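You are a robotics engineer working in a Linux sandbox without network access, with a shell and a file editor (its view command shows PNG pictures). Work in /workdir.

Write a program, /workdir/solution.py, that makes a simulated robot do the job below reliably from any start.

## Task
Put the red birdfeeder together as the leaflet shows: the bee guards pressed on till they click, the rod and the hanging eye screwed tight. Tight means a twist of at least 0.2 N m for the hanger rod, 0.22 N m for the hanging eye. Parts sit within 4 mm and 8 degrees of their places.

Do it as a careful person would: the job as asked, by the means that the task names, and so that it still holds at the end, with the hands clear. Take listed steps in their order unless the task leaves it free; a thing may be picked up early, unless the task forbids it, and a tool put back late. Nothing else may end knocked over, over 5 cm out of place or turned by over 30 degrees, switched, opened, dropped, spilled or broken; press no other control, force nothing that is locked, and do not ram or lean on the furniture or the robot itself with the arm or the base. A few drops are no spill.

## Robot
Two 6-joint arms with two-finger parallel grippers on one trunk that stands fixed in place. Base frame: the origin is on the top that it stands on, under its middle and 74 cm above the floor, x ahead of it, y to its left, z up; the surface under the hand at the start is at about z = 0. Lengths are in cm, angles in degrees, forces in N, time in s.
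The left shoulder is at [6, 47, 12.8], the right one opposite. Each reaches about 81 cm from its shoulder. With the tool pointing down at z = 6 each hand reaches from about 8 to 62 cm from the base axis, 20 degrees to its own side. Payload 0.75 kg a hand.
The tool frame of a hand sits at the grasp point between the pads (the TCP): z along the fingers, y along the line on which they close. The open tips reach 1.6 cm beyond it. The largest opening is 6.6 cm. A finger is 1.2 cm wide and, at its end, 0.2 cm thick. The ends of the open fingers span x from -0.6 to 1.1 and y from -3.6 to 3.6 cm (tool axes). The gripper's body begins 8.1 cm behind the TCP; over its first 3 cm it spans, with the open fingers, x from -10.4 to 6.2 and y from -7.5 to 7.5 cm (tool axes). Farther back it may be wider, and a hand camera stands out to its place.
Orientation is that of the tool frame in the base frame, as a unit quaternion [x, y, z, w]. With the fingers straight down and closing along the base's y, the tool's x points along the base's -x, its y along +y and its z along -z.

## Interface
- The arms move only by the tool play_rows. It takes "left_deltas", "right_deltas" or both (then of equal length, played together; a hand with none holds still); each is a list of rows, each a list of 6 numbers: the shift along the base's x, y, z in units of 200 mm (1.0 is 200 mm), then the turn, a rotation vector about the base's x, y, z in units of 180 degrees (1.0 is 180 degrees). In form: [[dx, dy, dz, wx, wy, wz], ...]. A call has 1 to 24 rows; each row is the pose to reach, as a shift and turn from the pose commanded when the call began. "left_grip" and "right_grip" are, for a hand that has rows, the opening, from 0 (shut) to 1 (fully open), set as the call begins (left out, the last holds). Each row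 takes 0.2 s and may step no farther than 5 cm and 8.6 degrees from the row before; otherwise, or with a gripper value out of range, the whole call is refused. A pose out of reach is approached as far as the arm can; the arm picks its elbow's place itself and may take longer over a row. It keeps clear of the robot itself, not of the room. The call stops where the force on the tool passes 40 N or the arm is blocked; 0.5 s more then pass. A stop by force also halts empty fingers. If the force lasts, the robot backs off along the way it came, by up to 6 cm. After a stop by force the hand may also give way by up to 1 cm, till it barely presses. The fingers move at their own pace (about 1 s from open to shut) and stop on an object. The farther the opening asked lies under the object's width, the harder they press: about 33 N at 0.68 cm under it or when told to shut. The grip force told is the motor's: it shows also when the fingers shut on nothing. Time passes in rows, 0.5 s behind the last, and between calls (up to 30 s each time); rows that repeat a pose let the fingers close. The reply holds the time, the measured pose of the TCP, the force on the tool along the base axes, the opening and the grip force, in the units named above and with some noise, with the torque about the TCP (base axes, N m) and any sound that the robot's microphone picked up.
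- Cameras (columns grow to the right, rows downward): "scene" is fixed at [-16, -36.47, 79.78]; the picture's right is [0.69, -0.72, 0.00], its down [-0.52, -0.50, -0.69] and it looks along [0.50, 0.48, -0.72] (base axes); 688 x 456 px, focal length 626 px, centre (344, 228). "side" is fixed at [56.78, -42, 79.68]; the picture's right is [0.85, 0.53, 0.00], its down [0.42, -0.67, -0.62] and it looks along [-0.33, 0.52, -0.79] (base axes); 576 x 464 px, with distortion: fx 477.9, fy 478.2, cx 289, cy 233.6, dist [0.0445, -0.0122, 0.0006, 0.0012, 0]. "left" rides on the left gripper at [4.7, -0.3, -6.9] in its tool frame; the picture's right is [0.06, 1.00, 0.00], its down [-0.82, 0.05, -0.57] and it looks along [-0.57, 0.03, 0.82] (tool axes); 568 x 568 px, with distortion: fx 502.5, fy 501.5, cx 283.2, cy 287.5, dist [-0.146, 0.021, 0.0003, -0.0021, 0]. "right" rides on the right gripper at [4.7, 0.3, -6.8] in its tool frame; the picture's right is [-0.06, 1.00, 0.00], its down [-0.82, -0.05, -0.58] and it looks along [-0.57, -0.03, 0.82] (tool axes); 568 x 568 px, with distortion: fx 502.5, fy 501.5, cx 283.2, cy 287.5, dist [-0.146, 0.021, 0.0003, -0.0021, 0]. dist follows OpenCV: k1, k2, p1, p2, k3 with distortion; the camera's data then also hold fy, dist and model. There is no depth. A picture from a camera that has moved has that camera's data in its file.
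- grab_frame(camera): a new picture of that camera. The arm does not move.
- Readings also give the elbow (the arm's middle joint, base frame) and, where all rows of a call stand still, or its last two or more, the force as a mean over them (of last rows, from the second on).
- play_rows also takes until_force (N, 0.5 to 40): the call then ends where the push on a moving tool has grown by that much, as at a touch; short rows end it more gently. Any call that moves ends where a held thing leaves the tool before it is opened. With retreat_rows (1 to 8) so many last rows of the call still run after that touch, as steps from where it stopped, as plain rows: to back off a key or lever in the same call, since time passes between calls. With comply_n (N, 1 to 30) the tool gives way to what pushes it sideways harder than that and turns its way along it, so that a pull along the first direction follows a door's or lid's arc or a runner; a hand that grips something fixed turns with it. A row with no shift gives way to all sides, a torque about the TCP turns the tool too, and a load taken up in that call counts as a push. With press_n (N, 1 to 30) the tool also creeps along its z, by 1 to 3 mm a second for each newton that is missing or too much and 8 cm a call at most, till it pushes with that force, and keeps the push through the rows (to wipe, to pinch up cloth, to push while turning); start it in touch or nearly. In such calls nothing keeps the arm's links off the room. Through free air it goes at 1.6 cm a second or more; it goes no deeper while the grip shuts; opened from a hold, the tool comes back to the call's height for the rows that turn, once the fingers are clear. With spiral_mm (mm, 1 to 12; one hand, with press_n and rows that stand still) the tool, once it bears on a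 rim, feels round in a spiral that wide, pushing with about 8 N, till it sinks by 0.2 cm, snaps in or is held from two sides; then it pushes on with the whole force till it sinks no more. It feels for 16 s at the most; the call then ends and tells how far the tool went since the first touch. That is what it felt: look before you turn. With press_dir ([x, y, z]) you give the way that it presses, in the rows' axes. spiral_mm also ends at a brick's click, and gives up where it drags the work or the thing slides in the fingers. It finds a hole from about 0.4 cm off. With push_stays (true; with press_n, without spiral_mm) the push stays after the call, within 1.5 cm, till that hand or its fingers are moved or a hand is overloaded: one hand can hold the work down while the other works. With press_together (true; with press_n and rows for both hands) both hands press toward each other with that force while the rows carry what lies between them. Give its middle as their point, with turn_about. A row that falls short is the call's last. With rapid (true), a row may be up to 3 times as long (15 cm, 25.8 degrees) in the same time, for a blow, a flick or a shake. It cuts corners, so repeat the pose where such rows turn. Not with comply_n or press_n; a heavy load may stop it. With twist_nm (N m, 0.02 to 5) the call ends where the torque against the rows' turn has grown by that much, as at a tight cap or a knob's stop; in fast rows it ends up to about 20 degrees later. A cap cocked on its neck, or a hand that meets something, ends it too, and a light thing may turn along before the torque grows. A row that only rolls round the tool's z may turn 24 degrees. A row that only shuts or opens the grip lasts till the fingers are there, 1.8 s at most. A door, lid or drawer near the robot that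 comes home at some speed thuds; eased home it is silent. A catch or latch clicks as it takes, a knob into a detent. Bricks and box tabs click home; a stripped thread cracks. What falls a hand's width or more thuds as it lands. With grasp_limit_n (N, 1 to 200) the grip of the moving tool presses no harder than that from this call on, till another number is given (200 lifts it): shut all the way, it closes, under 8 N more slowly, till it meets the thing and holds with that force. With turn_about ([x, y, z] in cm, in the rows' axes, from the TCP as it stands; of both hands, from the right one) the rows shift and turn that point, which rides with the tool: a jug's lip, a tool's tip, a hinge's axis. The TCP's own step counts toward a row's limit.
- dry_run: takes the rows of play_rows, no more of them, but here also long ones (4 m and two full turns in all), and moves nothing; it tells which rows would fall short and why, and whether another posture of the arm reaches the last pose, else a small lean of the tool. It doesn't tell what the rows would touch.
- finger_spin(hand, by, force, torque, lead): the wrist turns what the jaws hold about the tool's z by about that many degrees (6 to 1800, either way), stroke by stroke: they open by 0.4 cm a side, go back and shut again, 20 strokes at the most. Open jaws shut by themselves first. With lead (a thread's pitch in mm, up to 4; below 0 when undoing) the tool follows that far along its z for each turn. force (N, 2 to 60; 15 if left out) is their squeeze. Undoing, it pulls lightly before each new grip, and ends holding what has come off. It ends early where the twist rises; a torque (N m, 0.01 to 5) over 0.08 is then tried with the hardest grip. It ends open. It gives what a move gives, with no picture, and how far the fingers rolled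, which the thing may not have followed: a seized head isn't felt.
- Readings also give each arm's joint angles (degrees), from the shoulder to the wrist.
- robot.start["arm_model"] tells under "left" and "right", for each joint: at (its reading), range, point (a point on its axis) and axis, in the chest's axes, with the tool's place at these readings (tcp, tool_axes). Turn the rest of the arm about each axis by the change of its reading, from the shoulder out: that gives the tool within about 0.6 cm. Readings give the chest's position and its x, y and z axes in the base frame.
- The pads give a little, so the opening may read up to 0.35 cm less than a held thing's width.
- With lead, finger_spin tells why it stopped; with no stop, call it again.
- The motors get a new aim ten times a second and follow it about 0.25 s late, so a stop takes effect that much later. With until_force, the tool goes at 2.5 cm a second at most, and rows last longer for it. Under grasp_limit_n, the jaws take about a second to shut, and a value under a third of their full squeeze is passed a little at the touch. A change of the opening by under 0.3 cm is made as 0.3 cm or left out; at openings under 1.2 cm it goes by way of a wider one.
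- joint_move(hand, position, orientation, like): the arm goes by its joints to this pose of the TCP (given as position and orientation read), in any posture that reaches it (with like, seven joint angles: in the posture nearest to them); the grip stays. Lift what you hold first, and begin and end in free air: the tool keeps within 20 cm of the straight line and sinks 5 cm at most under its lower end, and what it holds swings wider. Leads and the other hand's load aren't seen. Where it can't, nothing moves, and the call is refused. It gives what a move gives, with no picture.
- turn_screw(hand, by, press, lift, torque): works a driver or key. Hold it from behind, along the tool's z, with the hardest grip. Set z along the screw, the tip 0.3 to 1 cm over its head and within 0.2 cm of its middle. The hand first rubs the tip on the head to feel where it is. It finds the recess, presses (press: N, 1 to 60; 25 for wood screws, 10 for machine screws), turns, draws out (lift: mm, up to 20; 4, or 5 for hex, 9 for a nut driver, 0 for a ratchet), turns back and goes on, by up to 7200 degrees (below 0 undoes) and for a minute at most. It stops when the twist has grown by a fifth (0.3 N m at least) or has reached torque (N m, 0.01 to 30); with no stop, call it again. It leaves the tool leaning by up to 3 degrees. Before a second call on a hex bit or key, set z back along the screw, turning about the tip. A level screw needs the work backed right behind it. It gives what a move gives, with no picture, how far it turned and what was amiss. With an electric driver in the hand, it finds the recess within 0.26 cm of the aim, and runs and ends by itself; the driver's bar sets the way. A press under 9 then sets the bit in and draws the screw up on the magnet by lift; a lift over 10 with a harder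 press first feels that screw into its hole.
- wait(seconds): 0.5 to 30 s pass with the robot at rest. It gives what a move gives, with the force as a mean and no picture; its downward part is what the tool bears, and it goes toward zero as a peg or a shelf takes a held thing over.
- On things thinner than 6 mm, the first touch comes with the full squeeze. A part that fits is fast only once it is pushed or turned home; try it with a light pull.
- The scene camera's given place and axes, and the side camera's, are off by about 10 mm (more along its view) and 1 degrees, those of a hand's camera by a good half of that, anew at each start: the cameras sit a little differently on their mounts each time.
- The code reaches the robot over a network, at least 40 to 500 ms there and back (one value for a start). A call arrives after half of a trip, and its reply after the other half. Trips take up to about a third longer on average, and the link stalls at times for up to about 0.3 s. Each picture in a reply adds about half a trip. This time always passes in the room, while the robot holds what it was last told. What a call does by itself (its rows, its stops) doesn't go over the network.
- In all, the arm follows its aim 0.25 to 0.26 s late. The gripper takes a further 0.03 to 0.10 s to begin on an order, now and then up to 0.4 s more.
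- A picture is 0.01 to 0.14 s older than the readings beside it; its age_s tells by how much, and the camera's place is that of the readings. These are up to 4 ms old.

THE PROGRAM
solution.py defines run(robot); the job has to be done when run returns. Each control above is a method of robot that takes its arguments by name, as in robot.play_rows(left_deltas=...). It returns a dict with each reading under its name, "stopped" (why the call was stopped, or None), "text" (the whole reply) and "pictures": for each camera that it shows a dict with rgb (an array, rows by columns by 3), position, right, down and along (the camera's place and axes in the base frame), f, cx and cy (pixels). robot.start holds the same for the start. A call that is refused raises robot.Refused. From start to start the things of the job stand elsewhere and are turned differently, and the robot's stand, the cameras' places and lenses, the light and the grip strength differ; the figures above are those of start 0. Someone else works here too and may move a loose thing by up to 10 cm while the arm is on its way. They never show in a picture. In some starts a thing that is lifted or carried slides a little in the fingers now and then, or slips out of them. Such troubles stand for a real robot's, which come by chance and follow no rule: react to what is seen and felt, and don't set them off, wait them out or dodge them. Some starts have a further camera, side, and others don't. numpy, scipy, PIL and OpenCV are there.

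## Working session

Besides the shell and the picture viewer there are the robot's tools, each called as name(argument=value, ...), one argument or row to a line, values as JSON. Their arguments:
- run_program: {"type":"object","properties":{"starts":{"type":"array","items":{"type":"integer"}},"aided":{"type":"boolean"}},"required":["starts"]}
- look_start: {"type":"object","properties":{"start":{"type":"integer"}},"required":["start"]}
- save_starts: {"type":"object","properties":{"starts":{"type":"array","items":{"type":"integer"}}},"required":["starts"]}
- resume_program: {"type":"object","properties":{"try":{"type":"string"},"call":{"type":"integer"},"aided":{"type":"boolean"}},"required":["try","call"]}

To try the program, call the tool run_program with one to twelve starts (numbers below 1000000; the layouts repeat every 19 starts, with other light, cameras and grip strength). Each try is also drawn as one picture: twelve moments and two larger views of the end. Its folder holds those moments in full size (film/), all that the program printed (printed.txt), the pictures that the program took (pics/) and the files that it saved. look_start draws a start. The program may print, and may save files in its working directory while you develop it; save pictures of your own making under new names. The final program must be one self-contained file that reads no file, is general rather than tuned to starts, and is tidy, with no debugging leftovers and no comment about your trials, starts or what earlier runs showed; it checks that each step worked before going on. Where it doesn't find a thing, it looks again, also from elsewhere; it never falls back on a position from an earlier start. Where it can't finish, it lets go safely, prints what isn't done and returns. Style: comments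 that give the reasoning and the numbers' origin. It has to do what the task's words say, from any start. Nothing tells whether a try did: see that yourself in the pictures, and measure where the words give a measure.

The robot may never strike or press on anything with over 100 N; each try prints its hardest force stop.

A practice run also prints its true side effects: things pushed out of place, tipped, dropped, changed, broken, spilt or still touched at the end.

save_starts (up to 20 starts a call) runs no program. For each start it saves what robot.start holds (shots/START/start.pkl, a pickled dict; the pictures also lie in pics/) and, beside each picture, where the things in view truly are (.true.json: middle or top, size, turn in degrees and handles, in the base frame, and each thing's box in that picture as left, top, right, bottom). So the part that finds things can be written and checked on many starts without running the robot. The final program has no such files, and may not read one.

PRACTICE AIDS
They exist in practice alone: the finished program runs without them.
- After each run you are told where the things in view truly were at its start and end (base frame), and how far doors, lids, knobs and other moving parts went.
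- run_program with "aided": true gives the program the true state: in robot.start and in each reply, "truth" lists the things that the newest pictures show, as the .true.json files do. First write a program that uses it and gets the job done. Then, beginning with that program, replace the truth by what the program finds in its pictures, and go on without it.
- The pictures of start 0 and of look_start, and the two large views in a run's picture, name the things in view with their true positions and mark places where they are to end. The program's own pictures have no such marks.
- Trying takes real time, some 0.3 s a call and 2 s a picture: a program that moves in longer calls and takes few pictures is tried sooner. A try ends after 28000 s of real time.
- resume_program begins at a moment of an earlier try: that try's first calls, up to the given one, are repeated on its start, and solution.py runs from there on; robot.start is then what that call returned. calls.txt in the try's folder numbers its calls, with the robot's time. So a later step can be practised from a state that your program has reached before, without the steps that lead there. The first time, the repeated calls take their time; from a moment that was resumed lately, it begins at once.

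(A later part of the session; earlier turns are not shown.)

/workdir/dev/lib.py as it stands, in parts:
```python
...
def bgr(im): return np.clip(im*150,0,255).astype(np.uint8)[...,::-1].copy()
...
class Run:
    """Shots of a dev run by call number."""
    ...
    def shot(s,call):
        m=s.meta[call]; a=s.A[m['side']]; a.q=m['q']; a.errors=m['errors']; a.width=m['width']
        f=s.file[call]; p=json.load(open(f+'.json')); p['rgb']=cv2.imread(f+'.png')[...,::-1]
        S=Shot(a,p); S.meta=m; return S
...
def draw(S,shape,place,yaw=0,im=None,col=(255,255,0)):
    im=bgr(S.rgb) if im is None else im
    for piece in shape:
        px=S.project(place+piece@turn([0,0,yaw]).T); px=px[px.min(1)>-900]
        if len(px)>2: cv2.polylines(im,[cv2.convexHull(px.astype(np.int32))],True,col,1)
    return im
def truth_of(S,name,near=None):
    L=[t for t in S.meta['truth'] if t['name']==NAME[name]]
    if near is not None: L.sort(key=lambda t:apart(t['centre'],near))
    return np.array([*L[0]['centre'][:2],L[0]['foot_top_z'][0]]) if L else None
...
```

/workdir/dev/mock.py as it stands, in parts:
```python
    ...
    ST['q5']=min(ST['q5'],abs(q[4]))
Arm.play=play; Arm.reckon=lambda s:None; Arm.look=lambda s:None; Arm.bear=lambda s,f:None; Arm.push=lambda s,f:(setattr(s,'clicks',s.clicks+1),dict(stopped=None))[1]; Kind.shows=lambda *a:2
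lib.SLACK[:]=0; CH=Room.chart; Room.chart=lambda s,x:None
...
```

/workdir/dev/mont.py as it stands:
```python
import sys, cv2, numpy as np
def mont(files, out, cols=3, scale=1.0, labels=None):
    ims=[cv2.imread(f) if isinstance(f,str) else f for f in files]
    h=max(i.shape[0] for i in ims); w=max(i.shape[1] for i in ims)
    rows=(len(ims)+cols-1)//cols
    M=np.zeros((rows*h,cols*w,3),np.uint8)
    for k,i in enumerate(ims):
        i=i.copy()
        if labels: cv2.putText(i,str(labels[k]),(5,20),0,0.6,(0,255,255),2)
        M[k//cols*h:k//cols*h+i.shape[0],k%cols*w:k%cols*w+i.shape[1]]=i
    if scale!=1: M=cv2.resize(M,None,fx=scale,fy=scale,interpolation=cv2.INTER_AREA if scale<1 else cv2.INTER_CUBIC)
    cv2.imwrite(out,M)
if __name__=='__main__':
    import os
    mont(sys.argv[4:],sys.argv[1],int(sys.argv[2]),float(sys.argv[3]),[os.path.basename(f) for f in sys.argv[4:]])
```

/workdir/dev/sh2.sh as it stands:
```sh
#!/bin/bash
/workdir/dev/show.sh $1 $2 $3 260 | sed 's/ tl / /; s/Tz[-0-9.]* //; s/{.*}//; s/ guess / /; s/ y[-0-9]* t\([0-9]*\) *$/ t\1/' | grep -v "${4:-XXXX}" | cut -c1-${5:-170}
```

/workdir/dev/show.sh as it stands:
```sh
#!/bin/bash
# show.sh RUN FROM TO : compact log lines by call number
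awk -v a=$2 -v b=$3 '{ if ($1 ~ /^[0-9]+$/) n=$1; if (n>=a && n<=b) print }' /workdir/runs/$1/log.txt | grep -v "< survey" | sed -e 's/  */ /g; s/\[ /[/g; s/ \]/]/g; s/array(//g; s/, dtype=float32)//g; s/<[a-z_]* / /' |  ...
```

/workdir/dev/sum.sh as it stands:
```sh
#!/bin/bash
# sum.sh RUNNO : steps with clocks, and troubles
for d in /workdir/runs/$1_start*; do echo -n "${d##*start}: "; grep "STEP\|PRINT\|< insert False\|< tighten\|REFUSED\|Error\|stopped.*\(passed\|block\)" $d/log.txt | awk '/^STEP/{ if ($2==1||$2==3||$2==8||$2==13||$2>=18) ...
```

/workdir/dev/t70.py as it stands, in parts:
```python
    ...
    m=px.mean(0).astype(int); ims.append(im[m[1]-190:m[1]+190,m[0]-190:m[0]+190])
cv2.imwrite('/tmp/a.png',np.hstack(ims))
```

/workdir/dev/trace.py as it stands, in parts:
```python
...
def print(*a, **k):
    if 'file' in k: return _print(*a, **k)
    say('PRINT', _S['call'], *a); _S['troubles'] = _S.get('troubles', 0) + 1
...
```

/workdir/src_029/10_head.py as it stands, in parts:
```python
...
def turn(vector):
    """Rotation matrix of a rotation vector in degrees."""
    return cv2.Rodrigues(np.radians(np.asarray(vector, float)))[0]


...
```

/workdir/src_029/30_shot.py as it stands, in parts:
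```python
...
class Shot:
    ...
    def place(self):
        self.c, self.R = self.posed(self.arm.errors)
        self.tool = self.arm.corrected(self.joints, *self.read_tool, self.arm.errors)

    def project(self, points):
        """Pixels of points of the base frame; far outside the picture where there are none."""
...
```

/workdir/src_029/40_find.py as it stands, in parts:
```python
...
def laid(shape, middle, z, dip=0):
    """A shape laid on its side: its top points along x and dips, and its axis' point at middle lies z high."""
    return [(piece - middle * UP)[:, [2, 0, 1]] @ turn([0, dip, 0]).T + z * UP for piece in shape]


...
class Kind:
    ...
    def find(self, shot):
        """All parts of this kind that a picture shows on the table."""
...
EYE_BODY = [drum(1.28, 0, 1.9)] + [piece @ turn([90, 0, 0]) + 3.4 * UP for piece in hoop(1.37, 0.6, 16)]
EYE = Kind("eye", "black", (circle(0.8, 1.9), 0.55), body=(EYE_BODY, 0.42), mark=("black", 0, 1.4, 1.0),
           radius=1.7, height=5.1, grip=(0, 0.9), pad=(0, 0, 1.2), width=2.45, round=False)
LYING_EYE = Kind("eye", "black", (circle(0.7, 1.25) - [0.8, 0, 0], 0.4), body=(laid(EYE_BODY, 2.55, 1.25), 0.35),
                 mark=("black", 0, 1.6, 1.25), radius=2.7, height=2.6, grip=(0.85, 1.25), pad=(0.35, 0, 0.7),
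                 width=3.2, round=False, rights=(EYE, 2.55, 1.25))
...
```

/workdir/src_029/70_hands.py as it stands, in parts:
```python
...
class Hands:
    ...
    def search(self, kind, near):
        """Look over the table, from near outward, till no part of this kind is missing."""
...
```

run_program(
  starts=[78,79,80,81,82,83,84,85,86,87,88,94],
  aided=true,
)

```text
start 78: the program ran to its end; ended at 1100 s after 633 calls; force stops 0; side effects: none; picture: runs/029_start78/film.png
truly, at the start (base frame, cm): nectar dish middle [33.9, 16.2, 3.4], turned -91.0 degrees; feeder cover middle [26.8, 39.5, 1.5], turned 95.0 degrees; feeder flower middle [12.1, 11.0, 0.7], turned -159.0 degrees; feeder flower middle [25.2, -10.3, 0.7], turned -69.0 degrees; feeder flower middle [21.0, 1.3, 0.7], turned -84.0 degrees; feeder flower middle [16.6, -10.1, 0.7], turned 29.0 degrees; feeder flower middle [52.3, -2.3, 0.7], turned -8.0 degrees; ant moat middle [39.5, 50.3, 1.3], turned 84.0 degrees; bee guard middle [29.2, -22.4, 0.9], turned -17.0 degrees; bee guard middle [15.7, 5.5, 0.9], turned 27.0 degrees; bee guard middle [20.2, 14.9, 0.9], turned -82.0 degrees; bee guard middle [31.9, -4.8, 0.9], turned 33.0 degrees; bee guard middle [50.9, 4.2, 0.9], turned -161.0 degrees; hanger rod middle [50.5, 30.4, 5.5], turned 114.0 degrees; hanging eye middle [49.3, 21.4, 1.2], turned -89.0 degrees; foam sieve middle [24.0, -28.0, 1.4], turned -90.0 degrees
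truly, at the end (base frame, cm): nectar dish middle [31.5, 16.2, 3.4], turned -93.0 degrees; feeder cover middle [31.5, 16.1, 4.1], turned 66.0 degrees; feeder flower middle [26.7, 15.2, 4.4], turned -147.0 degrees; feeder flower middle [36.0, 14.0, 4.5], turned -42.0 degrees; feeder flower middle [34.9, 19.7, 4.5], turned -58.0 degrees; feeder flower middle [29.1, 20.4, 4.4], turned 57.0 degrees; feeder flower middle [30.9, 11.2, 4.4], turned 7.0 degrees; ant moat middle [31.5, 16.2, 14.0], turned 39.0 degrees; bee guard middle [31.0, 11.2, 5.5], turned 25.0 degrees; bee guard middle [34.9, 19.8, 5.5], turned 56.0 degrees; bee guard middle [26.6, 15.1, 5.5], turned -128.0 degrees; bee guard middle [29.0, 20.5, 5.5], turned 45.0 degrees; bee guard middle [36.1, 14.1, 5.5], turned -165.0 degrees; hanger rod middle [31.5, 16.2, 11.0], turned 127.0 degrees; hanging eye middle [31.5, 16.2, 17.9], turned -61.0 degrees; juicer base middle [34.0, -58.0, 7.6], turned -90.0 degrees

start 79: the program ran to its end; ended at 856 s after 639 calls; force stops 0; side effects: none; picture: runs/029_start79/film.png
truly, at the start (base frame, cm): nectar dish middle [34.0, -3.0, 3.4], turned -90.0 degrees; feeder cover middle [35.4, 23.6, 1.5], turned 17.0 degrees; feeder flower middle [21.4, -32.7, 0.7], turned -59.0 degrees; feeder flower middle [50.9, -36.1, 0.7], turned -110.0 degrees; feeder flower middle [39.9, -29.9, 0.7], turned -28.0 degrees; feeder flower middle [49.8, 4.4, 0.7], turned -94.0 degrees; feeder flower middle [9.3, -11.2, 0.7], turned 71.0 degrees; ant moat middle [58.4, 25.6, 1.3], turned 166.0 degrees; bee guard middle [26.8, -41.4, 0.9], turned -83.0 degrees; bee guard middle [46.0, -30.0, 0.9], turned 94.0 degrees; bee guard middle [17.1, -18.4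, 0.9], turned 111.0 degrees; bee guard middle [7.3, -31.3, 0.9], turned 144.0 degrees; bee guard middle [40.2, -21.2, 0.9], turned -54.0 degrees; hanger rod middle [48.6, 15.0, 5.5], turned 119.0 degrees; hanging eye middle [19.1, -7.8, 1.2], turned -59.0 degrees; foam sieve middle [24.0, -48.0, 1.4], turned -90.0 degrees
truly, at the end (base frame, cm): nectar dish middle [29.4, 4.0, 3.4], turned -124.0 degrees; feeder cover middle [29.5, 4.0, 4.1], turned -31.0 degrees; feeder flower middle [34.0, 5.9, 4.5], turned 16.0 degrees; feeder flower middle [32.7, 0.3, 4.5], turned -96.0 degrees; feeder flower middle [26.9, -0.3, 4.4], turned -44.0 degrees; feeder flower middle [29.0, 8.9, 4.4], turned -172.0 degrees; feeder flower middle [24.6, 5.1, 4.4], turned 13.0 degrees; ant moat middle [29.4, 3.9, 14.0], turned 87.0 degrees; bee guard middle [29.0, 9.0, 5.5], turned 6.0 degrees; bee guard middle [34.1, 5.9, 5.5], turned 96.0 degrees; bee guard middle [32.7, 0.2, 5.5], turned 64.0 degrees; bee guard middle [26.9, -0.3, 5.5], turned -114.0 degrees; bee guard middle [24.6, 5.1, 5.5], turned -68.0 degrees; hanger rod middle [29.4, 4.0, 11.0], turned 44.0 degrees; hanging eye middle [29.4, 4.0, 17.9], turned -93.0 degrees; purple arched cover middle [34.1, 46.4, 1.9], turned -140.0 degrees

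start 80: the program ran to its end; ended at 919 s after 646 calls; force stops 0; side effects: none; picture: runs/029_start80/film.png
truly, at the start (base frame, cm): nectar dish middle [31.3, 5.5, 3.4], turned -94.0 degrees; feeder cover middle [25.7, 30.7, 1.5], turned 74.0 degrees; feeder flower middle [25.5, -27.9, 0.7], turned -174.0 degrees; feeder flower middle [14.5, -17.7, 0.7], turned 34.0 degrees; feeder flower middle [13.6, -1.8, 0.7], turned 125.0 degrees; feeder flower middle [57.6, -23.4, 0.7], turned -17.0 degrees; feeder flower middle [48.7, -8.6, 0.7], turned -140.0 degrees; ant moat middle [48.3, 35.4, 1.3], turned 144.0 degrees; bee guard middle [33.7, -10.9, 0.9], turned -16.0 degrees; bee guard middle [16.3, -31.8, 0.9], turned 63.0 degrees; bee guard middle [30.7, -16.6, 0.9], turned -124.0 degrees; bee guard middle [33.6, -26.6, 0.9], turned 66.0 degrees; bee guard middle [46.4, -3.4, 0.9], turned -6.0 degrees; hanger rod middle [47.1, 20.8, 5.5], turned 106.0 degrees; hanging eye middle [47.1, 4.2, 1.2], turned -100.0 degrees; foam sieve middle [24.0, -38.0, 1.4], turned -90.0 degrees
truly, at the end (base frame, cm): nectar dish middle [29.0, 5.7, 3.4], turned -135.0 degrees; feeder cover middle [29.0, 5.8, 4.1], turned 19.0 degrees; feeder flower middle [25.0, 2.8, 4.5], turned 146.0 degrees; feeder flower middle [30.6, 1.1, 4.5], turned -21.0 degrees; feeder flower middle [30.5, 10.5, 4.5], turned 93.0 degrees; feeder flower middle [34.0, 5.8, 4.5], turned -2.0 degrees; feeder flower middle [24.9, 8.6, 4.5], turned -154.0 degrees; ant moat middle [29.0, 5.6, 14.0], turned 36.0 degrees; bee guard middle [30.5, 10.5, 5.5], turned -59.0 degrees; bee guard middle [34.0, 5.8, 5.5], turned -131.0 degrees; bee guard middle [25.0, 8.7, 5.5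], turned -149.0 degrees; bee guard middle [25.0, 2.8, 5.5], turned 41.0 degrees; bee guard middle [30.6, 1.0, 5.5], turned -31.0 degrees; hanger rod middle [29.0, 5.7, 11.0], turned 21.0 degrees; hanging eye middle [29.0, 5.7, 17.9], turned -105.0 degrees; red round cover middle [34.0, 47.5, 1.9], turned -90.0 degrees

start 81: the program ran to its end; ended at 826 s after 632 calls; force stops 0; side effects: none; picture: runs/029_start81/film.png
truly, at the start (base frame, cm): nectar dish middle [33.2, 13.1, 3.4], turned -90.0 degrees; feeder cover middle [11.1, 26.6, 1.5], turned -36.0 degrees; feeder flower middle [31.7, -5.8, 0.7], turned 170.0 degrees; feeder flower middle [14.5, -6.9, 0.7], turned -154.0 degrees; feeder flower middle [46.8, -2.2, 0.7], turned 35.0 degrees; feeder flower middle [17.5, 4.4, 0.7], turned -70.0 degrees; feeder flower middle [23.6, -19.1, 0.7], turned 94.0 degrees; ant moat middle [43.0, 52.0, 1.3], turned 32.0 degrees; bee guard middle [21.3, -7.1, 0.9], turned 169.0 degrees; bee guard middle [35.3, -17.1, 0.9], turned -92.0 degrees; bee guard middle [11.5, 12.3, 0.9], turned -89.0 degrees; bee guard middle [39.3, -3.4, 0.9], turned -175.0 degrees; bee guard middle [40.9, -7.0, 0.9], turned -58.0 degrees; hanger rod middle [46.9, 34.8, 5.5], turned 84.0 degrees; hanging eye middle [42.1, -16.9, 1.2], turned 49.0 degrees; foam sieve middle [24.0, -28.0, 1.4], turned -90.0 degrees
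truly, at the end (base frame, cm): nectar dish middle [32.2, 14.5, 3.4], turned -127.0 degrees; feeder cover middle [32.2, 14.5, 4.1], turned -45.0 degrees; feeder flower middle [27.7, 16.7, 4.5], turned 132.0 degrees; feeder flower middle [34.4, 10.1, 4.5], turned -163.0 degrees; feeder flower middle [37.0, 15.3, 4.5], turned -5.0 degrees; feeder flower middle [32.9, 19.4, 4.5], turned -81.0 degrees; feeder flower middle [28.7, 11.0, 4.5], turned 25.0 degrees; ant moat middle [32.3, 14.4, 14.0], turned -54.0 degrees; bee guard middle [34.4, 10.0, 5.5], turned 161.0 degrees; bee guard middle [28.6, 10.9, 5.5], turned -112.0 degrees; bee guard middle [32.9, 19.4, 5.5], turned -98.0 degrees; bee guard middle [27.7, 16.7, 5.5], turned 145.0 degrees; bee guard middle [37.1, 15.3, 5.5], turned -79.0 degrees; hanger rod middle [32.2, 14.5, 11.0], turned 7.0 degrees; hanging eye middle [32.2, 14.5, 17.9], turned 111.0 degrees; juicer base middle [34.0, -58.0, 7.6], turned -90.0 degrees

start 82: the program ran to its end; ended at 906 s after 685 calls; force stops 0; side effects: none; picture: runs/029_start82/film.png
truly, at the start (base frame, cm): nectar dish middle [38.1, -0.2, 3.4], turned 177.0 degrees; feeder cover middle [16.9, 23.0, 1.5], turned -18.0 degrees; feeder flower middle [48.3, -25.3, 0.7], turned 59.0 degrees; feeder flower middle [23.1, -14.6, 0.7], turned -19.0 degrees; feeder flower middle [36.1, -14.9, 0.7], turned 97.0 degrees; feeder flower middle [22.9, -35.4, 0.7], turned 111.0 degrees; feeder flower middle [30.8, -20.8, 0.7], turned -147.0 degrees; ant moat middle [40.2, 22.3, 1.3], turned 128.0 degrees; bee guard middle [22.1, 4.8, 0.9], turned 58.0 degrees; bee guard middle [47.8, -14.6, 0.9], turned 46.0 degrees; bee guard middle [40.8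, -28.9, 0.9], turned 60.0 degrees; bee guard middle [6.2, -11.5, 0.9], turned -98.0 degrees; bee guard middle [37.7, -22.4, 0.9], turned -100.0 degrees; hanger rod middle [47.7, 13.7, 5.5], turned 119.0 degrees; hanging eye middle [56.8, -21.8, 1.2], turned 110.0 degrees; juicing bowl middle [39.5, -46.4, 3.1], turned -90.0 degrees
truly, at the end (base frame, cm): nectar dish middle [34.9, 7.0, 3.4], turned 12.0 degrees; feeder cover middle [34.9, 7.0, 4.1], turned -104.0 degrees; feeder flower middle [30.1, 8.2, 4.5], turned 2.0 degrees; feeder flower middle [38.1, 3.2, 4.5], turned -78.0 degrees; feeder flower middle [32.2, 2.8, 4.5], turned 26.0 degrees; feeder flower middle [39.5, 8.8, 4.5], turned 79.0 degrees; feeder flower middle [34.6, 11.9, 4.5], turned 140.0 degrees; ant moat middle [34.9, 6.9, 14.0], turned 56.0 degrees; bee guard middle [39.6, 8.9, 5.5], turned -94.0 degrees; bee guard middle [32.3, 2.8, 5.5], turned -30.0 degrees; bee guard middle [30.1, 8.2, 5.5], turned 14.0 degrees; bee guard middle [38.1, 3.2, 5.5], turned -101.0 degrees; bee guard middle [34.6, 12.0, 5.5], turned -176.0 degrees; hanger rod middle [34.9, 7.0, 11.0], turned 6.0 degrees; hanging eye middle [34.9, 7.0, 17.9], turned 110.0 degrees; juicing bowl middle [39.5, -46.4, 3.1], turned -90.0 degrees

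start 83: the program ran to its end; ended at 660 s after 556 calls; force stops 9, the hardest at 48 N; side effects: none; picture: runs/029_start83/film.png
truly, at the start (base frame, cm): nectar dish middle [29.7, 6.8, 3.4], turned -99.0 degrees; feeder cover middle [14.9, 29.4, 1.5], turned -18.0 degrees; feeder flower middle [11.9, -10.9, 0.7], turned -52.0 degrees; feeder flower middle [41.9, -13.5, 0.7], turned 0.0 degrees; feeder flower middle [21.2, -16.6, 0.7], turned -34.0 degrees; feeder flower middle [49.4, -19.5, 0.7], turned 101.0 degrees; feeder flower middle [34.5, -20.6, 0.7], turned -32.0 degrees; ant moat middle [57.3, 25.4, 1.3], turned 153.0 degrees; bee guard middle [18.0, -22.4, 0.9], turned 146.0 degrees; bee guard middle [45.5, 9.9, 0.9], turned -27.0 degrees; bee guard middle [36.7, -26.2, 0.9], turned -41.0 degrees; bee guard middle [40.7, -21.2, 0.9], turned -145.0 degrees; bee guard middle [15.5, -17.8, 0.9], turned -140.0 degrees; hanger rod middle [48.9, 17.8, 5.5], turned 98.0 degrees; hanging eye middle [31.1, -13.7, 1.2], turned 41.0 degrees; foam sieve middle [24.0, -38.0, 1.4], turned -90.0 degrees
truly, at the end (base frame, cm): nectar dish middle [29.3, 6.8, 3.4], turned -99.0 degrees; feeder cover middle [29.3, 6.8, 4.1], turned 0.0 degrees; feeder flower middle [32.2, 10.8, 4.5], turned -24.0 degrees; feeder flower middle [34.0, 5.2, 4.5], turned 17.0 degrees; feeder flower middle [26.5, 10.8, 4.5], turned -19.0 degrees; feeder flower middle [29.3, 1.8, 4.5], turned 74.0 degrees; ant moat middle [57.3, 25.4, 1.3], turned 153.0 degrees; bee guard middle [34.1, 5.2, 5.5], turned 147.0 degrees; bee guard middle [32.3, 10.8, 5.5], turned 17.0 degrees; bee guard middle [29.3, 1.8, 5.5], turned -28.0 degrees; bee guard middle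 [24.6, 5.3, 5.5], turned -160.0 degrees; bee guard middle [26.4, 10.8, 5.5], turned -141.0 degrees; hanger rod middle [48.9, 17.8, 5.5], turned 98.0 degrees; hanging eye middle [31.1, -13.7, 1.2], turned 41.0 degrees; red round cover middle [34.0, 47.5, 1.9], turned -90.0 degrees; juicing bowl middle [39.5, -41.3, 3.1], turned -90.0 degrees

start 84: the program ran to its end; ended at 1017 s after 743 calls; force stops 1, the hardest at 40 N; side effects: none; picture: runs/029_start84/film.png
truly, at the start (base frame, cm): nectar dish middle [30.3, 17.9, 3.4], turned -84.0 degrees; feeder cover middle [32.6, 38.9, 1.5], turned -98.0 degrees; feeder flower middle [17.3, -17.6, 0.7], turned -122.0 degrees; feeder flower middle [23.4, -12.2, 0.7], turned 87.0 degrees; feeder flower middle [30.1, 2.5, 0.7], turned -115.0 degrees; feeder flower middle [40.2, -18.9, 0.7], turned -44.0 degrees; feeder flower middle [5.8, 13.8, 0.7], turned -103.0 degrees; ant moat middle [46.6, 41.4, 1.3], turned -151.0 degrees; bee guard middle [39.6, -8.0, 0.9], turned -162.0 degrees; bee guard middle [34.9, -11.9, 0.9], turned -14.0 degrees; bee guard middle [52.7, -13.3, 0.9], turned -19.0 degrees; bee guard middle [6.8, -2.5, 0.9], turned 15.0 degrees; bee guard middle [47.9, 3.4, 0.9], turned -45.0 degrees; hanger rod middle [45.7, 28.9, 5.5], turned 84.0 degrees; hanging eye middle [46.0, 10.1, 1.2], turned -143.0 degrees; foam sieve middle [24.0, -28.0, 1.4], turned -90.0 degrees
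truly, at the end (base frame, cm): nectar dish middle [28.7, 19.6, 3.4], turned -110.0 degrees; feeder cover middle [28.6, 19.6, 4.1], turned -164.0 degrees; feeder flower middle [26.9, 15.0, 4.5], turned -132.0 degrees; feeder flower middle [32.5, 16.5, 4.5], turned 88.0 degrees; feeder flower middle [23.6, 19.8, 4.5], turned -136.0 degrees; feeder flower middle [27.3, 24.4, 4.5], turned -35.0 degrees; feeder flower middle [32.7, 22.3, 4.5], turned -129.0 degrees; ant moat middle [28.7, 19.6, 14.0], turned 156.0 degrees; bee guard middle [23.6, 19.8, 5.5], turned -144.0 degrees; bee guard middle [32.8, 22.4, 5.5], turned -39.0 degrees; bee guard middle [27.3, 24.5, 5.5], turned 137.0 degrees; bee guard middle [26.9, 14.9, 5.5], turned -11.0 degrees; bee guard middle [32.5, 16.5, 5.5], turned -69.0 degrees; hanger rod middle [28.7, 19.6, 11.0], turned 33.0 degrees; hanging eye middle [28.7, 19.6, 17.9], turned -66.0 degrees; juicer base middle [34.0, -58.0, 7.6], turned -90.0 degrees

start 85: the program ran to its end; ended at 954 s after 673 calls; force stops 0; side effects: none; picture: runs/029_start85/film.png
truly, at the start (base frame, cm): nectar dish middle [34.0, 7.0, 3.4], turned -90.0 degrees; feeder cover middle [16.2, 30.8, 1.5], turned 164.0 degrees; feeder flower middle [16.8, 6.5, 0.7], turned 49.0 degrees; feeder flower middle [27.0, -12.3, 0.7], turned -169.0 degrees; feeder flower middle [52.5, -14.6, 0.7], turned 15.0 degrees; feeder flower middle [13.2, -8.9, 0.7], turned -110.0 degrees; feeder flower middle [38.6, 21.4, 0.7], turned 136.0 degrees; ant moat middle [36.2, 37.0, 1.3], turned 83.0 degrees; bee guard middle [46.7, -17.2, 0.9], turned -14.0 degrees; bee guard middle [43.8, -24.3, 0.9], turned -12.0 degrees; bee guard middle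 [40.2, -6.4, 0.9], turned 32.0 degrees; bee guard middle [16.1, -15.9, 0.9], turned 105.0 degrees; bee guard middle [49.9, 15.1, 0.9], turned 101.0 degrees; hanger rod middle [45.8, 25.3, 5.5], turned 104.0 degrees; hanging eye middle [8.9, -15.8, 1.2], turned -84.0 degrees; foam sieve middle [24.0, -38.0, 1.4], turned -90.0 degrees
truly, at the end (base frame, cm): nectar dish middle [34.5, 7.8, 3.4], turned 102.0 degrees; feeder cover middle [34.5, 7.7, 4.1], turned 27.0 degrees; feeder flower middle [36.8, 3.3, 4.4], turned -106.0 degrees; feeder flower middle [39.4, 8.6, 4.4], turned 26.0 degrees; feeder flower middle [35.2, 12.7, 4.4], turned -120.0 degrees; feeder flower middle [31.0, 4.2, 4.5], turned 128.0 degrees; feeder flower middle [30.0, 10.0, 4.5], turned 89.0 degrees; ant moat middle [34.5, 7.8, 14.0], turned -155.0 degrees; bee guard middle [35.2, 12.7, 5.5], turned -154.0 degrees; bee guard middle [36.8, 3.3, 5.5], turned -122.0 degrees; bee guard middle [30.0, 10.0, 5.5], turned -125.0 degrees; bee guard middle [39.4, 8.5, 5.5], turned -66.0 degrees; bee guard middle [31.0, 4.2, 5.5], turned -20.0 degrees; hanger rod middle [34.5, 7.8, 11.0], turned -110.0 degrees; hanging eye middle [34.5, 7.8, 17.9], turned 166.0 degrees; juicing bowl middle [39.5, -41.4, 3.1], turned -90.0 degrees

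start 86: the program ran to its end; ended at 1155 s after 841 calls; force stops 0; side effects: none; picture: runs/029_start86/film.png
truly, at the start (base frame, cm): nectar dish middle [35.2, 6.5, 3.4], turned -84.0 degrees; feeder cover middle [21.4, 29.8, 1.5], turned -46.0 degrees; feeder flower middle [16.4, -18.4, 0.7], turned 24.0 degrees; feeder flower middle [12.1, -3.1, 0.7], turned 94.0 degrees; feeder flower middle [13.6, 4.2, 0.7], turned -148.0 degrees; feeder flower middle [9.3, -25.4, 0.7], turned -136.0 degrees; feeder flower middle [20.7, -6.5, 0.7], turned 77.0 degrees; ant moat middle [38.0, 30.6, 1.3], turned -105.0 degrees; bee guard middle [31.0, -14.2, 0.9], turned -153.0 degrees; bee guard middle [25.1, -11.2, 0.9], turned -43.0 degrees; bee guard middle [49.0, 12.5, 0.9], turned -111.0 degrees; bee guard middle [45.2, -21.9, 0.9], turned 28.0 degrees; bee guard middle [33.1, -19.8, 0.9], turned -47.0 degrees; hanger rod middle [49.0, 21.9, 5.5], turned 116.0 degrees; hanging eye middle [37.4, -12.7, 1.2], turned -155.0 degrees; foam sieve middle [24.0, -38.0, 1.4], turned -90.0 degrees
truly, at the end (base frame, cm): nectar dish middle [35.5, 6.9, 3.4], turned -130.0 degrees; feeder cover middle [35.6, 6.8, 4.1], turned -105.0 degrees; feeder flower middle [32.9, 2.6, 4.5], turned -32.0 degrees; feeder flower middle [35.2, 11.8, 4.5], turned 76.0 degrees; feeder flower middle [38.7, 3.0, 4.5], turned -148.0 degrees; feeder flower middle [30.8, 8.0, 4.5], turned 163.0 degrees; feeder flower middle [40.2, 8.6, 4.5], turned 61.0 degrees; ant moat middle [35.6, 6.9, 14.0], turned -150.0 degrees; bee guard middle [35.3, 11.8, 5.5], turned -21.0 degrees; bee guard middle [40.2, 8.6, 5.5], turned -66.0 degrees; bee guard middle [38.7, 2.9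, 5.5], turned -112.0 degrees; bee guard middle [30.7, 8.1, 5.5], turned 6.0 degrees; bee guard middle [32.9, 2.6, 5.5], turned -80.0 degrees; hanger rod middle [35.5, 6.9, 11.0], turned 4.0 degrees; hanging eye middle [35.2, -14.9, 1.5], turned -29.0 degrees; red round cover middle [34.0, 47.5, 1.9], turned -90.0 degrees

start 87: the program ran to its end; ended at 904 s after 656 calls; force stops 1, the hardest at 40 N; side effects: none; picture: runs/029_start87/film.png
truly, at the start (base frame, cm): nectar dish middle [34.0, 2.0, 3.4], turned -90.0 degrees; feeder cover middle [23.8, 23.1, 1.5], turned 74.0 degrees; feeder flower middle [19.3, 9.2, 0.7], turned -27.0 degrees; feeder flower middle [32.1, -11.9, 0.7], turned -168.0 degrees; feeder flower middle [42.2, -22.0, 0.7], turned 15.0 degrees; feeder flower middle [51.6, -25.1, 0.7], turned 118.0 degrees; feeder flower middle [17.6, -22.3, 0.7], turned 11.0 degrees; ant moat middle [46.7, 39.3, 1.3], turned 13.0 degrees; bee guard middle [49.5, -18.2, 0.9], turned -26.0 degrees; bee guard middle [13.9, -6.8, 0.9], turned -136.0 degrees; bee guard middle [49.7, 5.4, 0.9], turned -177.0 degrees; bee guard middle [44.0, -31.3, 0.9], turned 166.0 degrees; bee guard middle [49.4, -2.7, 0.9], turned 85.0 degrees; hanger rod middle [40.0, 20.8, 5.5], turned 80.0 degrees; hanging eye middle [30.4, -21.3, 1.2], turned 171.0 degrees; birdfeeder leaflet middle [64.0, 10.5, 13.3], turned -85.0 degrees
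truly, at the end (base frame, cm): nectar dish middle [31.3, 5.9, 3.4], turned 146.0 degrees; feeder cover middle [31.3, 5.8, 4.1], turned -52.0 degrees; feeder flower middle [36.3, 6.1, 4.5], turned 165.0 degrees; feeder flower middle [27.4, 2.8, 4.5], turned 68.0 degrees; feeder flower middle [27.2, 8.6, 4.5], turned -95.0 degrees; feeder flower middle [33.0, 1.2, 4.5], turned 159.0 degrees; feeder flower middle [32.6, 10.7, 4.5], turned -144.0 degrees; ant moat middle [31.3, 5.9, 14.0], turned -77.0 degrees; bee guard middle [32.7, 10.6, 5.5], turned -167.0 degrees; bee guard middle [33.0, 1.1, 5.5], turned 112.0 degrees; bee guard middle [36.3, 6.0, 5.5], turned 61.0 degrees; bee guard middle [27.2, 8.6, 5.5], turned 74.0 degrees; bee guard middle [27.4, 2.8, 5.5], turned -25.0 degrees; hanger rod middle [31.3, 5.9, 11.0], turned -73.0 degrees; hanging eye middle [31.3, 5.9, 17.9], turned 91.0 degrees; juicing bowl middle [39.5, -46.4, 3.1], turned -90.0 degrees

start 88: the program ran to its end; ended at 786 s after 617 calls; force stops 0; side effects: none; picture: runs/029_start88/film.png
truly, at the start (base frame, cm): nectar dish middle [34.7, 7.0, 3.4], turned -93.0 degrees; feeder cover middle [21.1, 29.9, 1.5], turned 160.0 degrees; feeder flower middle [19.9, 12.0, 0.7], turned 164.0 degrees; feeder flower middle [17.9, -3.1, 0.7], turned 158.0 degrees; feeder flower middle [32.9, -29.3, 0.7], turned -173.0 degrees; feeder flower middle [30.9, -13.4, 0.7], turned -44.0 degrees; feeder flower middle [55.0, -25.4, 0.7], turned -122.0 degrees; ant moat middle [37.7, 40.2, 1.3], turned -38.0 degrees; bee guard middle [10.8, -4.0, 0.9], turned -62.0 degrees; bee guard middle [43.7, -8.2, 0.9], turned 72.0 degrees; bee guard middle [25.9, -20.3, 0.9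], turned 172.0 degrees; bee guard middle [20.4, -18.4, 0.9], turned 61.0 degrees; bee guard middle [25.9, -8.2, 0.9], turned -98.0 degrees; hanger rod middle [45.6, 26.1, 5.5], turned 108.0 degrees; hanging eye middle [41.3, -22.5, 1.2], turned 169.0 degrees; birdfeeder leaflet middle [61.6, 1.6, 13.3], turned -91.0 degrees
truly, at the end (base frame, cm): nectar dish middle [33.4, 7.3, 3.4], turned -141.0 degrees; feeder cover middle [33.4, 7.3, 4.1], turned 98.0 degrees; feeder flower middle [34.2, 12.2, 4.4], turned 133.0 degrees; feeder flower middle [38.3, 8.0, 4.5], turned 126.0 degrees; feeder flower middle [29.8, 3.9, 4.4], turned 174.0 degrees; feeder flower middle [28.9, 9.6, 4.4], turned -92.0 degrees; feeder flower middle [35.5, 2.8, 4.5], turned 178.0 degrees; ant moat middle [33.3, 7.2, 14.0], turned -128.0 degrees; bee guard middle [34.3, 12.2, 5.5], turned -66.0 degrees; bee guard middle [35.5, 2.8, 5.5], turned 145.0 degrees; bee guard middle [29.7, 3.9, 5.5], turned 126.0 degrees; bee guard middle [29.0, 9.7, 5.5], turned 12.0 degrees; bee guard middle [38.3, 8.0, 5.5], turned -116.0 degrees; hanger rod middle [33.4, 7.3, 11.0], turned 13.0 degrees; hanging eye middle [33.4, 7.2, 17.9], turned 85.0 degrees; juicing bowl middle [39.5, -41.4, 3.1], turned -90.0 degrees

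start 94: the program ran to its end; ended at 797 s after 582 calls; force stops 0; side effects: none; picture: runs/029_start94/film.png
truly, at the start (base frame, cm): nectar dish middle [21.1, 15.8, 3.4], turned 10.0 degrees; feeder cover middle [29.7, 39.1, 1.5], turned -116.0 degrees; feeder flower middle [44.5, -18.3, 0.7], turned 174.0 degrees; feeder flower middle [32.5, -2.7, 0.7], turned -29.0 degrees; feeder flower middle [8.2, -8.7, 0.7], turned -104.0 degrees; feeder flower middle [12.0, 0.6, 0.7], turned 108.0 degrees; feeder flower middle [34.9, -9.2, 0.7], turned -27.0 degrees; ant moat middle [57.9, 45.4, 1.3], turned -63.0 degrees; bee guard middle [45.3, -12.7, 0.9], turned 82.0 degrees; bee guard middle [51.6, -10.0, 0.9], turned -97.0 degrees; bee guard middle [21.9, -15.2, 0.9], turned 6.0 degrees; bee guard middle [23.8, -2.7, 0.9], turned -51.0 degrees; bee guard middle [38.5, 11.0, 0.9], turned 115.0 degrees; hanger rod middle [45.8, 22.7, 5.5], turned 57.0 degrees; hanging eye middle [44.7, 0.5, 1.2], turned -85.0 degrees; foam sieve middle [24.0, -28.0, 1.4], turned -90.0 degrees
truly, at the end (base frame, cm): nectar dish middle [19.6, 17.1, 3.4], turned -59.0 degrees; feeder cover middle [19.6, 17.1, 4.1], turned 117.0 degrees; feeder flower middle [14.7, 17.9, 4.4], turned 152.0 degrees; feeder flower middle [17.4, 12.7, 4.4], turned -97.0 degrees; feeder flower middle [18.9, 22.0, 4.5], turned -124.0 degrees; feeder flower middle [23.2, 13.6, 4.5], turned 54.0 degrees; feeder flower middle [24.1, 19.4, 4.5], turned -95.0 degrees; ant moat middle [19.7, 17.0, 14.0], turned -136.0 degrees; bee guard middle [17.4, 12.7, 5.5], turned 165.0 degrees; bee guard middle [14.7, 17.9, 5.5], turned -119.0 degrees; bee guard middle [23.2, 13.6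, 5.5], turned -26.0 degrees; bee guard middle [24.1, 19.4, 5.5], turned -104.0 degrees; bee guard middle [18.8, 22.0, 5.5], turned 18.0 degrees; hanger rod middle [19.6, 17.1, 11.0], turned -55.0 degrees; hanging eye middle [19.6, 17.0, 17.9], turned 95.0 degrees; juicer base middle [34.0, -58.0, 7.6], turned -90.0 degrees
```

```bash
cd /workdir; sed -i 's/Arm.push=lambda s,f:/Arm.push=lambda s,f,**k:/' dev/mock.py; dev/sum.sh 029 1500 | sed 's/{ *\([0-9]*\) [0-9]* [lr] \([a-z_<]*\) [^}]*}/{STOP \1 \2}/g' | grep -v '^$' | cut -c1-900
```

```text
78: [1@37][3@63][8@193][13@323][18@382] miss tT[19@476][20@497] tT {632 The feeder is put together.}[21@632]
79: [1@47][3@89][8@211][13@330][18@394] tT[19@488][20@512] tT {638 The feeder is put together.}[21@638]
80: [1@37][3@61][8@189][13@311][18@383] tT[19@484][20@511] tT {645 The feeder is put together.}[21@645]
81: [1@37][3@63] {72 the fingers didn't close on the flower as they should.} {83 the flower isn't where it was.}[8@216][13@337][18@394] tT[19@482][20@506] tT {631 The feeder is put together.}[21@631]
82: [1@37][3@79][8@225] {229 the bee guard isn't where it was.}[13@367][18@437] tF tT[19@537][20@561] tT {684 The feeder is put together.}[21@684]
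83: [1@50][3@75][8@199][13@320] {STOP 367 push<press_guard} {371 the bee guard didn't click.} {STOP 399 push<press_guard} {401 the bee guard didn't click.} {STOP 419 push<press_guard} {423 the bee guard didn't click.} {STOP 439 push<press_guard} {443 the bee guard didn't click.} {  459 556 l push<press_guard [32.19 10.66  7.93] tl [0.9 0.2] y-60 F [ 0.2 -0.3  0.6] Tz0.01 w0.00   stops so far: 5, the hardest
84: [1@37] {47 the fingers didn't close on the cover as they should.} {54 the cover isn't where it was.}[3@87][8@238][13@422] {STOP 453 push<press_guard}[18@491] tF tT[19@590][20@615] tT {742 The feeder is put together.}[21@742]
85: [1@50][3@75][8@199][13@344][18@419] miss tF tF tT[19@529][20@553] tF tT {671 The feeder is put together.}[21@671]
86: [1@47][3@74][8@195][13@319][18@385] tT[19@472][20@496] {508 the right arm was stopped on its way.} {522 the eye isn't where it was.} {540 the fingers didn't close on the eye as they should.} {552 the fingers didn't close on the eye as they should.} {559 the eye isn't where it was.} {692 no eye is to be seen.} {764 no eye is to be seen.} {836 no eye is to be seen.} {836 Not done: the eye}[21@836][22@840]
87: [1@37][3@82][8@211][13@328] {STOP 363 push<press_guard}[18@387] tF tT[19@501][20@525] {529 the eye isn't where it was.} tT {655 The feeder is put together.}[21@655]
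88: [1@37][3@62][8@193][13@318][18@377] tT[19@458][20@484] {513 the eye has moved in the fingers.} tT {616 The feeder is put together.}[21@616]
94: [1@37][3@63][8@185][13@314][18@369] tT[19@442][20@468] tT {581 The feeder is put together.}[21@581]
```

```bash
cd /workdir && python3 - <<'E'
import re
cur=[]
for l in open('runs/029_start83/log.txt'):
    if 'MEAS' in l and 'press_guard' in l: print('\n',l.split()[1],l.split('guess')[1][:40],l.split('T[')[-1].strip(),end=' | ')
    if 'push<press' in l:
        p=re.search(r'\[([^\]]*)\]',l).group(1).split(); F=float(re.search(r' F \[([^\]]*)\]',l).group(1).split()[2])
        m=re.search(r'limit at (\d+)',l)
        print('%s:%.0f%s%s'%(p[2],F,'*' if 'heard' in l else '',' S'+m.group(1)+'@%s,%s'%(p[0],p[1]) if m else ''),end=' ')
E
echo; grep "^< inspect" runs/029_start83/log.txt | tail -3 | cut -c1-200; dev/sh2.sh 029_start86 496 562 " aim \| nod \| ease \|recover\|search" 190 | sed 's/ \[[-0-9. ]*\] y[-0-9]* / /' | head -50
```

```text
 322  [33.9   5.18  4.7 ] -> [-0.04  0.08]  b 33.9  5.2  4.8] y147 t0 | 7.98:13 7.9:18* 
 336  [32.08 10.77  4.7 ] -> [-0.05  0.08]  b 32.1 10.8  4.8] y16 t0 | 7.92:10* 
 346  [26.21 10.77  4.7 ] -> [-0.03  0.04]  b 26.3 10.8  4.8] y-141 t0 | 8.02:14 7.91:17* 
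 356  [24.39  5.18  4.7 ] -> [-0.04  0.04]  b 24.4  5.2  4.6] y-160 t0 | 7.91:14 7.91:19 7.9:22 7.9:26 7.9:30 7.89:37 7.91:1 S42@24.58,5.06 
 379  [29.23  1.65  4.7 ] -> [-0.13  0.03]  b 29.1  1.7  4.8] y-28 t0 | 7.99:14 7.98:19 7.97:20 7.95:23 7.86:29* 
 392  [24.42  5.03  4.7 ] -> [-0.09  0.2 ]  b 24.4  5.2  4.6] y-160 t0 | 7.91:13 7.91:24 7.9:33 7.92:0 S46@24.61,5.07 
 409  [24.34  5.14  4.7 ] -> [-0.03  0.07]  b 24.4  5.2  4.6] y-160 t0 | 7.9:12 7.9:20 7.89:28 7.95:-1 S41@24.3,4.85 
 431  [33.95  5.25  4.7 ] -> [-0.1   0.03]  b 33.9  5.2  4.6] y147 t0 | 7.87:14 7.86:21 7.85:37 7.89:-0 S42@33.88,5.1 
 451  [32.08 10.73  4.7 ] -> [-0.04  0.12]  b 32.1 10.8  4.6] y16 t0 | 7.92:13 7.91:23 7.89:34 7.93:1 S41@32.19,10.66 
 471  [26.24 10.76  4.7 ] -> [0.03 0.12]  bod 26.4 10.9  4.6] y-141 t0 | 7.94:13 7.93:23 7.92:30 7.95:2 S42@26.32,10.52 
 493  [24.53  5.17  4.7 ] -> [-0.06  0.13]  b 24.5  5.3  4.6] y-161 t0 | 7.91:14 7.91:25 7.9:33 7.92:0 S42@24.5,5.03 
 513  [29.31  1.74  4.7 ] -> [-0.08  0.1 ]  b 29.3  1.8  4.6] y-28 t0 | 7.89:13 7.88:25 7.86:31 7.85:40 7.9:0 S48@29.27,1.59 
 535  [34.07  5.18  4.7 ] -> [-0.1   0.05]  b 34.   5.1  4.6] y146 t0 | 7.89:13 7.87:25 7.86:34 7.91:-0 S43@34.33,5.14 
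< inspect (array([2, 2, 2, 2, 2]), [('pegs', array([0.54, 0.57, 0.51, 0.5 , 0.52], dtype=float32), array([1., 1., 1., 1., 1.], dtype=float32), array([-0.14, -0.05,  1.3 ,  0.03, -0.19], dtype=float32)
< inspect (array([2, 2, 2, 2, 2]), [('pegs', array([0.54, 0.54, 0.52, 0.5 , 0.52], dtype=float32), array([1., 1., 1., 1., 1.], dtype=float32), array([-0.09, -0.09,  1.32, -0.06, -0.13], dtype=float32)
< inspect (array([2, 2, 2, 2, 2]), [('pegs', array([0.54, 0.55, 0.52, 0.53, 0.52], dtype=float32), array([1., 1., 1., 1., 1.], dtype=float32), array([-0.08, -0.09,  1.34, -0.17, -0.09], dtype=float32)
 497 639 l travel [35.97 44.18 24.87] F [2.6 -0.9 0.2] w6.60 
 498 643 r travel [37.03 -12.46 6.98] F [-3. -3.4 -1.] w6.60 
 MEAS 500 pick eye [37.74 -12.71 0.] -> [0.01 0.03] yaw 116/116 body:0.54 probe:2.29 T[37.4 -12.7 0.] t90
 501 645 r approach [37.65 -11.62 3.51] F [0.2 0.9 2.] w5.39 
 505 649 r grip [37.18 -11.61 2.09] F [-0.5 -1.1 2.9] w3.19 
 MEAS 506 pick eye held [37.75 -12.68 0.] -> [-0.08 -0.14] yaw 116/116 body:0.36 probe:2.44 T[37.3 -12.8 0.] t90
 507 650 r lift [37.22 -11.52 3.94] F [0.3 0. -2.2] w3.19 foot [37.75 -12.68 1.86] T[37.3 -12.8 1.8] t90
> put 507 right [32. -18. 0.] lean0
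 508 653 r travel [34.67 -15.12 4.04] F [0.3 1. -0.3] w0.00 foot [34.2 -16.25 1.93] T[35.8 -14.7 -0.8] y173 t90 stopped in row 9 (right hand): the held thing left the tool; the 
PRINT 508 Trouble: the right arm was stopped on its way.
 510 655 r grip [34.63 -15.09 4.12] F [0.8 0.5 -1.6] w0.00 foot [34.15 -16.22 2.02] T[35.8 -14.7 -0.8] t90
 511 656 r grip [34.62 -15.06 4.17] F [0. -0.2 -2.] w2.20 
 514 660 r travel [33.36 -17.81 19.45] F [-3.2 -2.9 -2.2] w6.60 
 516 662 r travel [36.91 -22.63 19.92] F [1.5 0.7 -1.3] w6.60 
 518 664 r travel [36.49 -14.46 9.51] F [-4. -2.6 -1.3] w6.60 
> pick 519 right eye[36.26 -14.56 0.] lean0
 520 672 r travel [36.43 -14.21 6.72] F [2.4 3.9 0.4] w6.60 
 MEAS 522 pick eye [36.26 -14.56 0.] -> None body:0.35 T[35.8 -14.7 -0.8] t90
PRINT 522 Trouble: the eye isn't where it was.
 524 674 r grip [36.46 -14.32 6.73] F [-0.5 -0.6 0.2] w6.60 
 527 677 r travel [35.95 -16.57 19.63] F [-2.9 -4. -1.8] w6.60 
 529 680 r travel [36.69 -13.6 9.47] F [-3.1 -4.2 -0.3] w6.60 
> pick 530 right eye[36.25 -14.56 0.] lean0
 532 692 r travel [36.32 -14.88 6.98] F [-2.8 -2.8 -0.3] w6.60 
 MEAS 534 pick eye [36.25 -14.56 0.] -> [-0.01 -0.02] yaw 83/80 body:0.51 probe:2.24 T[35.8 -14.7 -0.8] t90
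 535 694 r approach [36.41 -13.76 3.52] F [0.4 0.9 1.3] w5.39 
 540 700 r grip [36.45 -14.04 2.15] F [2.2 0.7 4.2] w0.46 
PRINT 540 Trouble: the fingers didn't close on the eye as they should.
 542 702 r grip [36.39 -14.07 2.14] F [-2.5 -1.8 -0.1] w2.66 
> pick 544 right eye[36.24 -14.58 0.] lean0
 546 714 r travel [36.34 -14.22 6.99] F [1.6 1. -0.9] w6.56 
 MEAS 548 pick eye [36.24 -14.58 0.] -> [-1.06 0.12] yaw 83/83 body:0.41 probe:1.80 T[34.8 -14.6 -0.8] t90
 549 716 r approach [35.53 -13.13 3.48] F [1.2 -0.2 1.3] w5.37 
 552 719 r grip [35.2 -13.57 1.84] F [-0.4 -2.1 1.1] w0.48 
PRINT 552 Trouble: the fingers didn't close on the eye as they should.
 554 721 r grip [35.25 -13.54 1.84] F [0.2 0.4 0.1] w2.68 
> pick 556 right eye[35.17 -14.46 0.] lean0
 557 728 r travel [35.06 -14. 7.22] F [1. 1. 1.1] w6.58 
 MEAS 559 pick eye [35.17 -14.46 0.] -> None body:0.21 T[35.2 -14.9 -0.9] t83
PRINT 559 Trouble: the eye isn't where it was.
 561 731 r grip [35.22 -14.13 6.96] F [-0.3 0.2 0.4] w6.58 
```

```bash
cd /workdir && grep "heard" runs/029_start83/log.txt | cut -c1-60 | head -3; cd dev; cat > t73.py <<'E'
from lib import *
r=Run('029_start86'); ims=[]
RE=[replace(LYING_EYE, body=(laid([p@turn([0,0,roll]) for p in EYE_BODY],2.55,1.25),0.35)) for roll in (0,45,90,135)]+[EYE]
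for c in (515,519,522,534,548,559,564,566):
    if c not in r.meta: continue
    S=r.shot(c); T=truth_of(S,'eye'); 
    F=[(k,[p for p in K.find(S)]) for k,K in enumerate(RE)]
    print(c,T,[(k,p.place[:2].round(2).tolist(),round(p.yaw),round(p.fit,2)) for k,ps in F for p in ps])
    ps=[p for k,ps in F for p in ps]; im=bgr(S.rgb)
    if ps: b=max(ps,key=lambda p:p.fit); im=draw(S,b.kind.body[0],b.place,b.yaw)
    m=S.project(np.array([35.7,-14.6,1.2])).astype(int); im=np.pad(im,((150,150),(150,150),(0,0))); ims.append(im[m[1]:m[1]+300,m[0]:m[0]+300])
cv2.imwrite('/tmp/a.png',np.hstack(ims[:6]))
E
OMP_NUM_THREADS=1 python3 t73.py
```

```text
  243 320 r wiggle<lower [24.68  5.23  6.94] tl [ 0.1 -0.9] 
  331 419 l push<press_guard [33.93  4.96  7.9 ] tl [ 0.1 -0
  341 429 l push<press_guard [32.21 10.58  7.92] tl [-0.2  0
515 [ 35.8 -14.7  -0.8] [(1, [36.08, -14.58], 87, 0.39), (3, [36.27, -14.61], 80, 0.46)]
519 [ 35.8 -14.7  -0.8] [(0, [36.26, -14.56], 80, 0.4), (1, [36.07, -14.53], 86, 0.54), (3, [36.27, -14.59], 80, 0.49)]
522 [ 35.8 -14.7  -0.8] [(2, [36.52, -15.23], 283, 0.38), (3, [36.25, -14.63], 80, 0.48)]
534 [ 35.8 -14.7  -0.8] [(0, [36.24, -14.58], 83, 0.51), (1, [36.34, -14.49], 80, 0.36), (3, [36.17, -14.52], 84, 0.5)]
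548 [ 34.8 -14.6  -0.8] [(0, [35.17, -14.46], 84, 0.42), (1, [35.67, -14.34], 136, 0.44), (2, [35.62, -15.11], 290, 0.35), (3, [35.19, -14.53], 84, 0.45)]
559 [ 35.2 -14.9  -0.9] [(2, [35.44, -14.72], 83, 0.37)]
```

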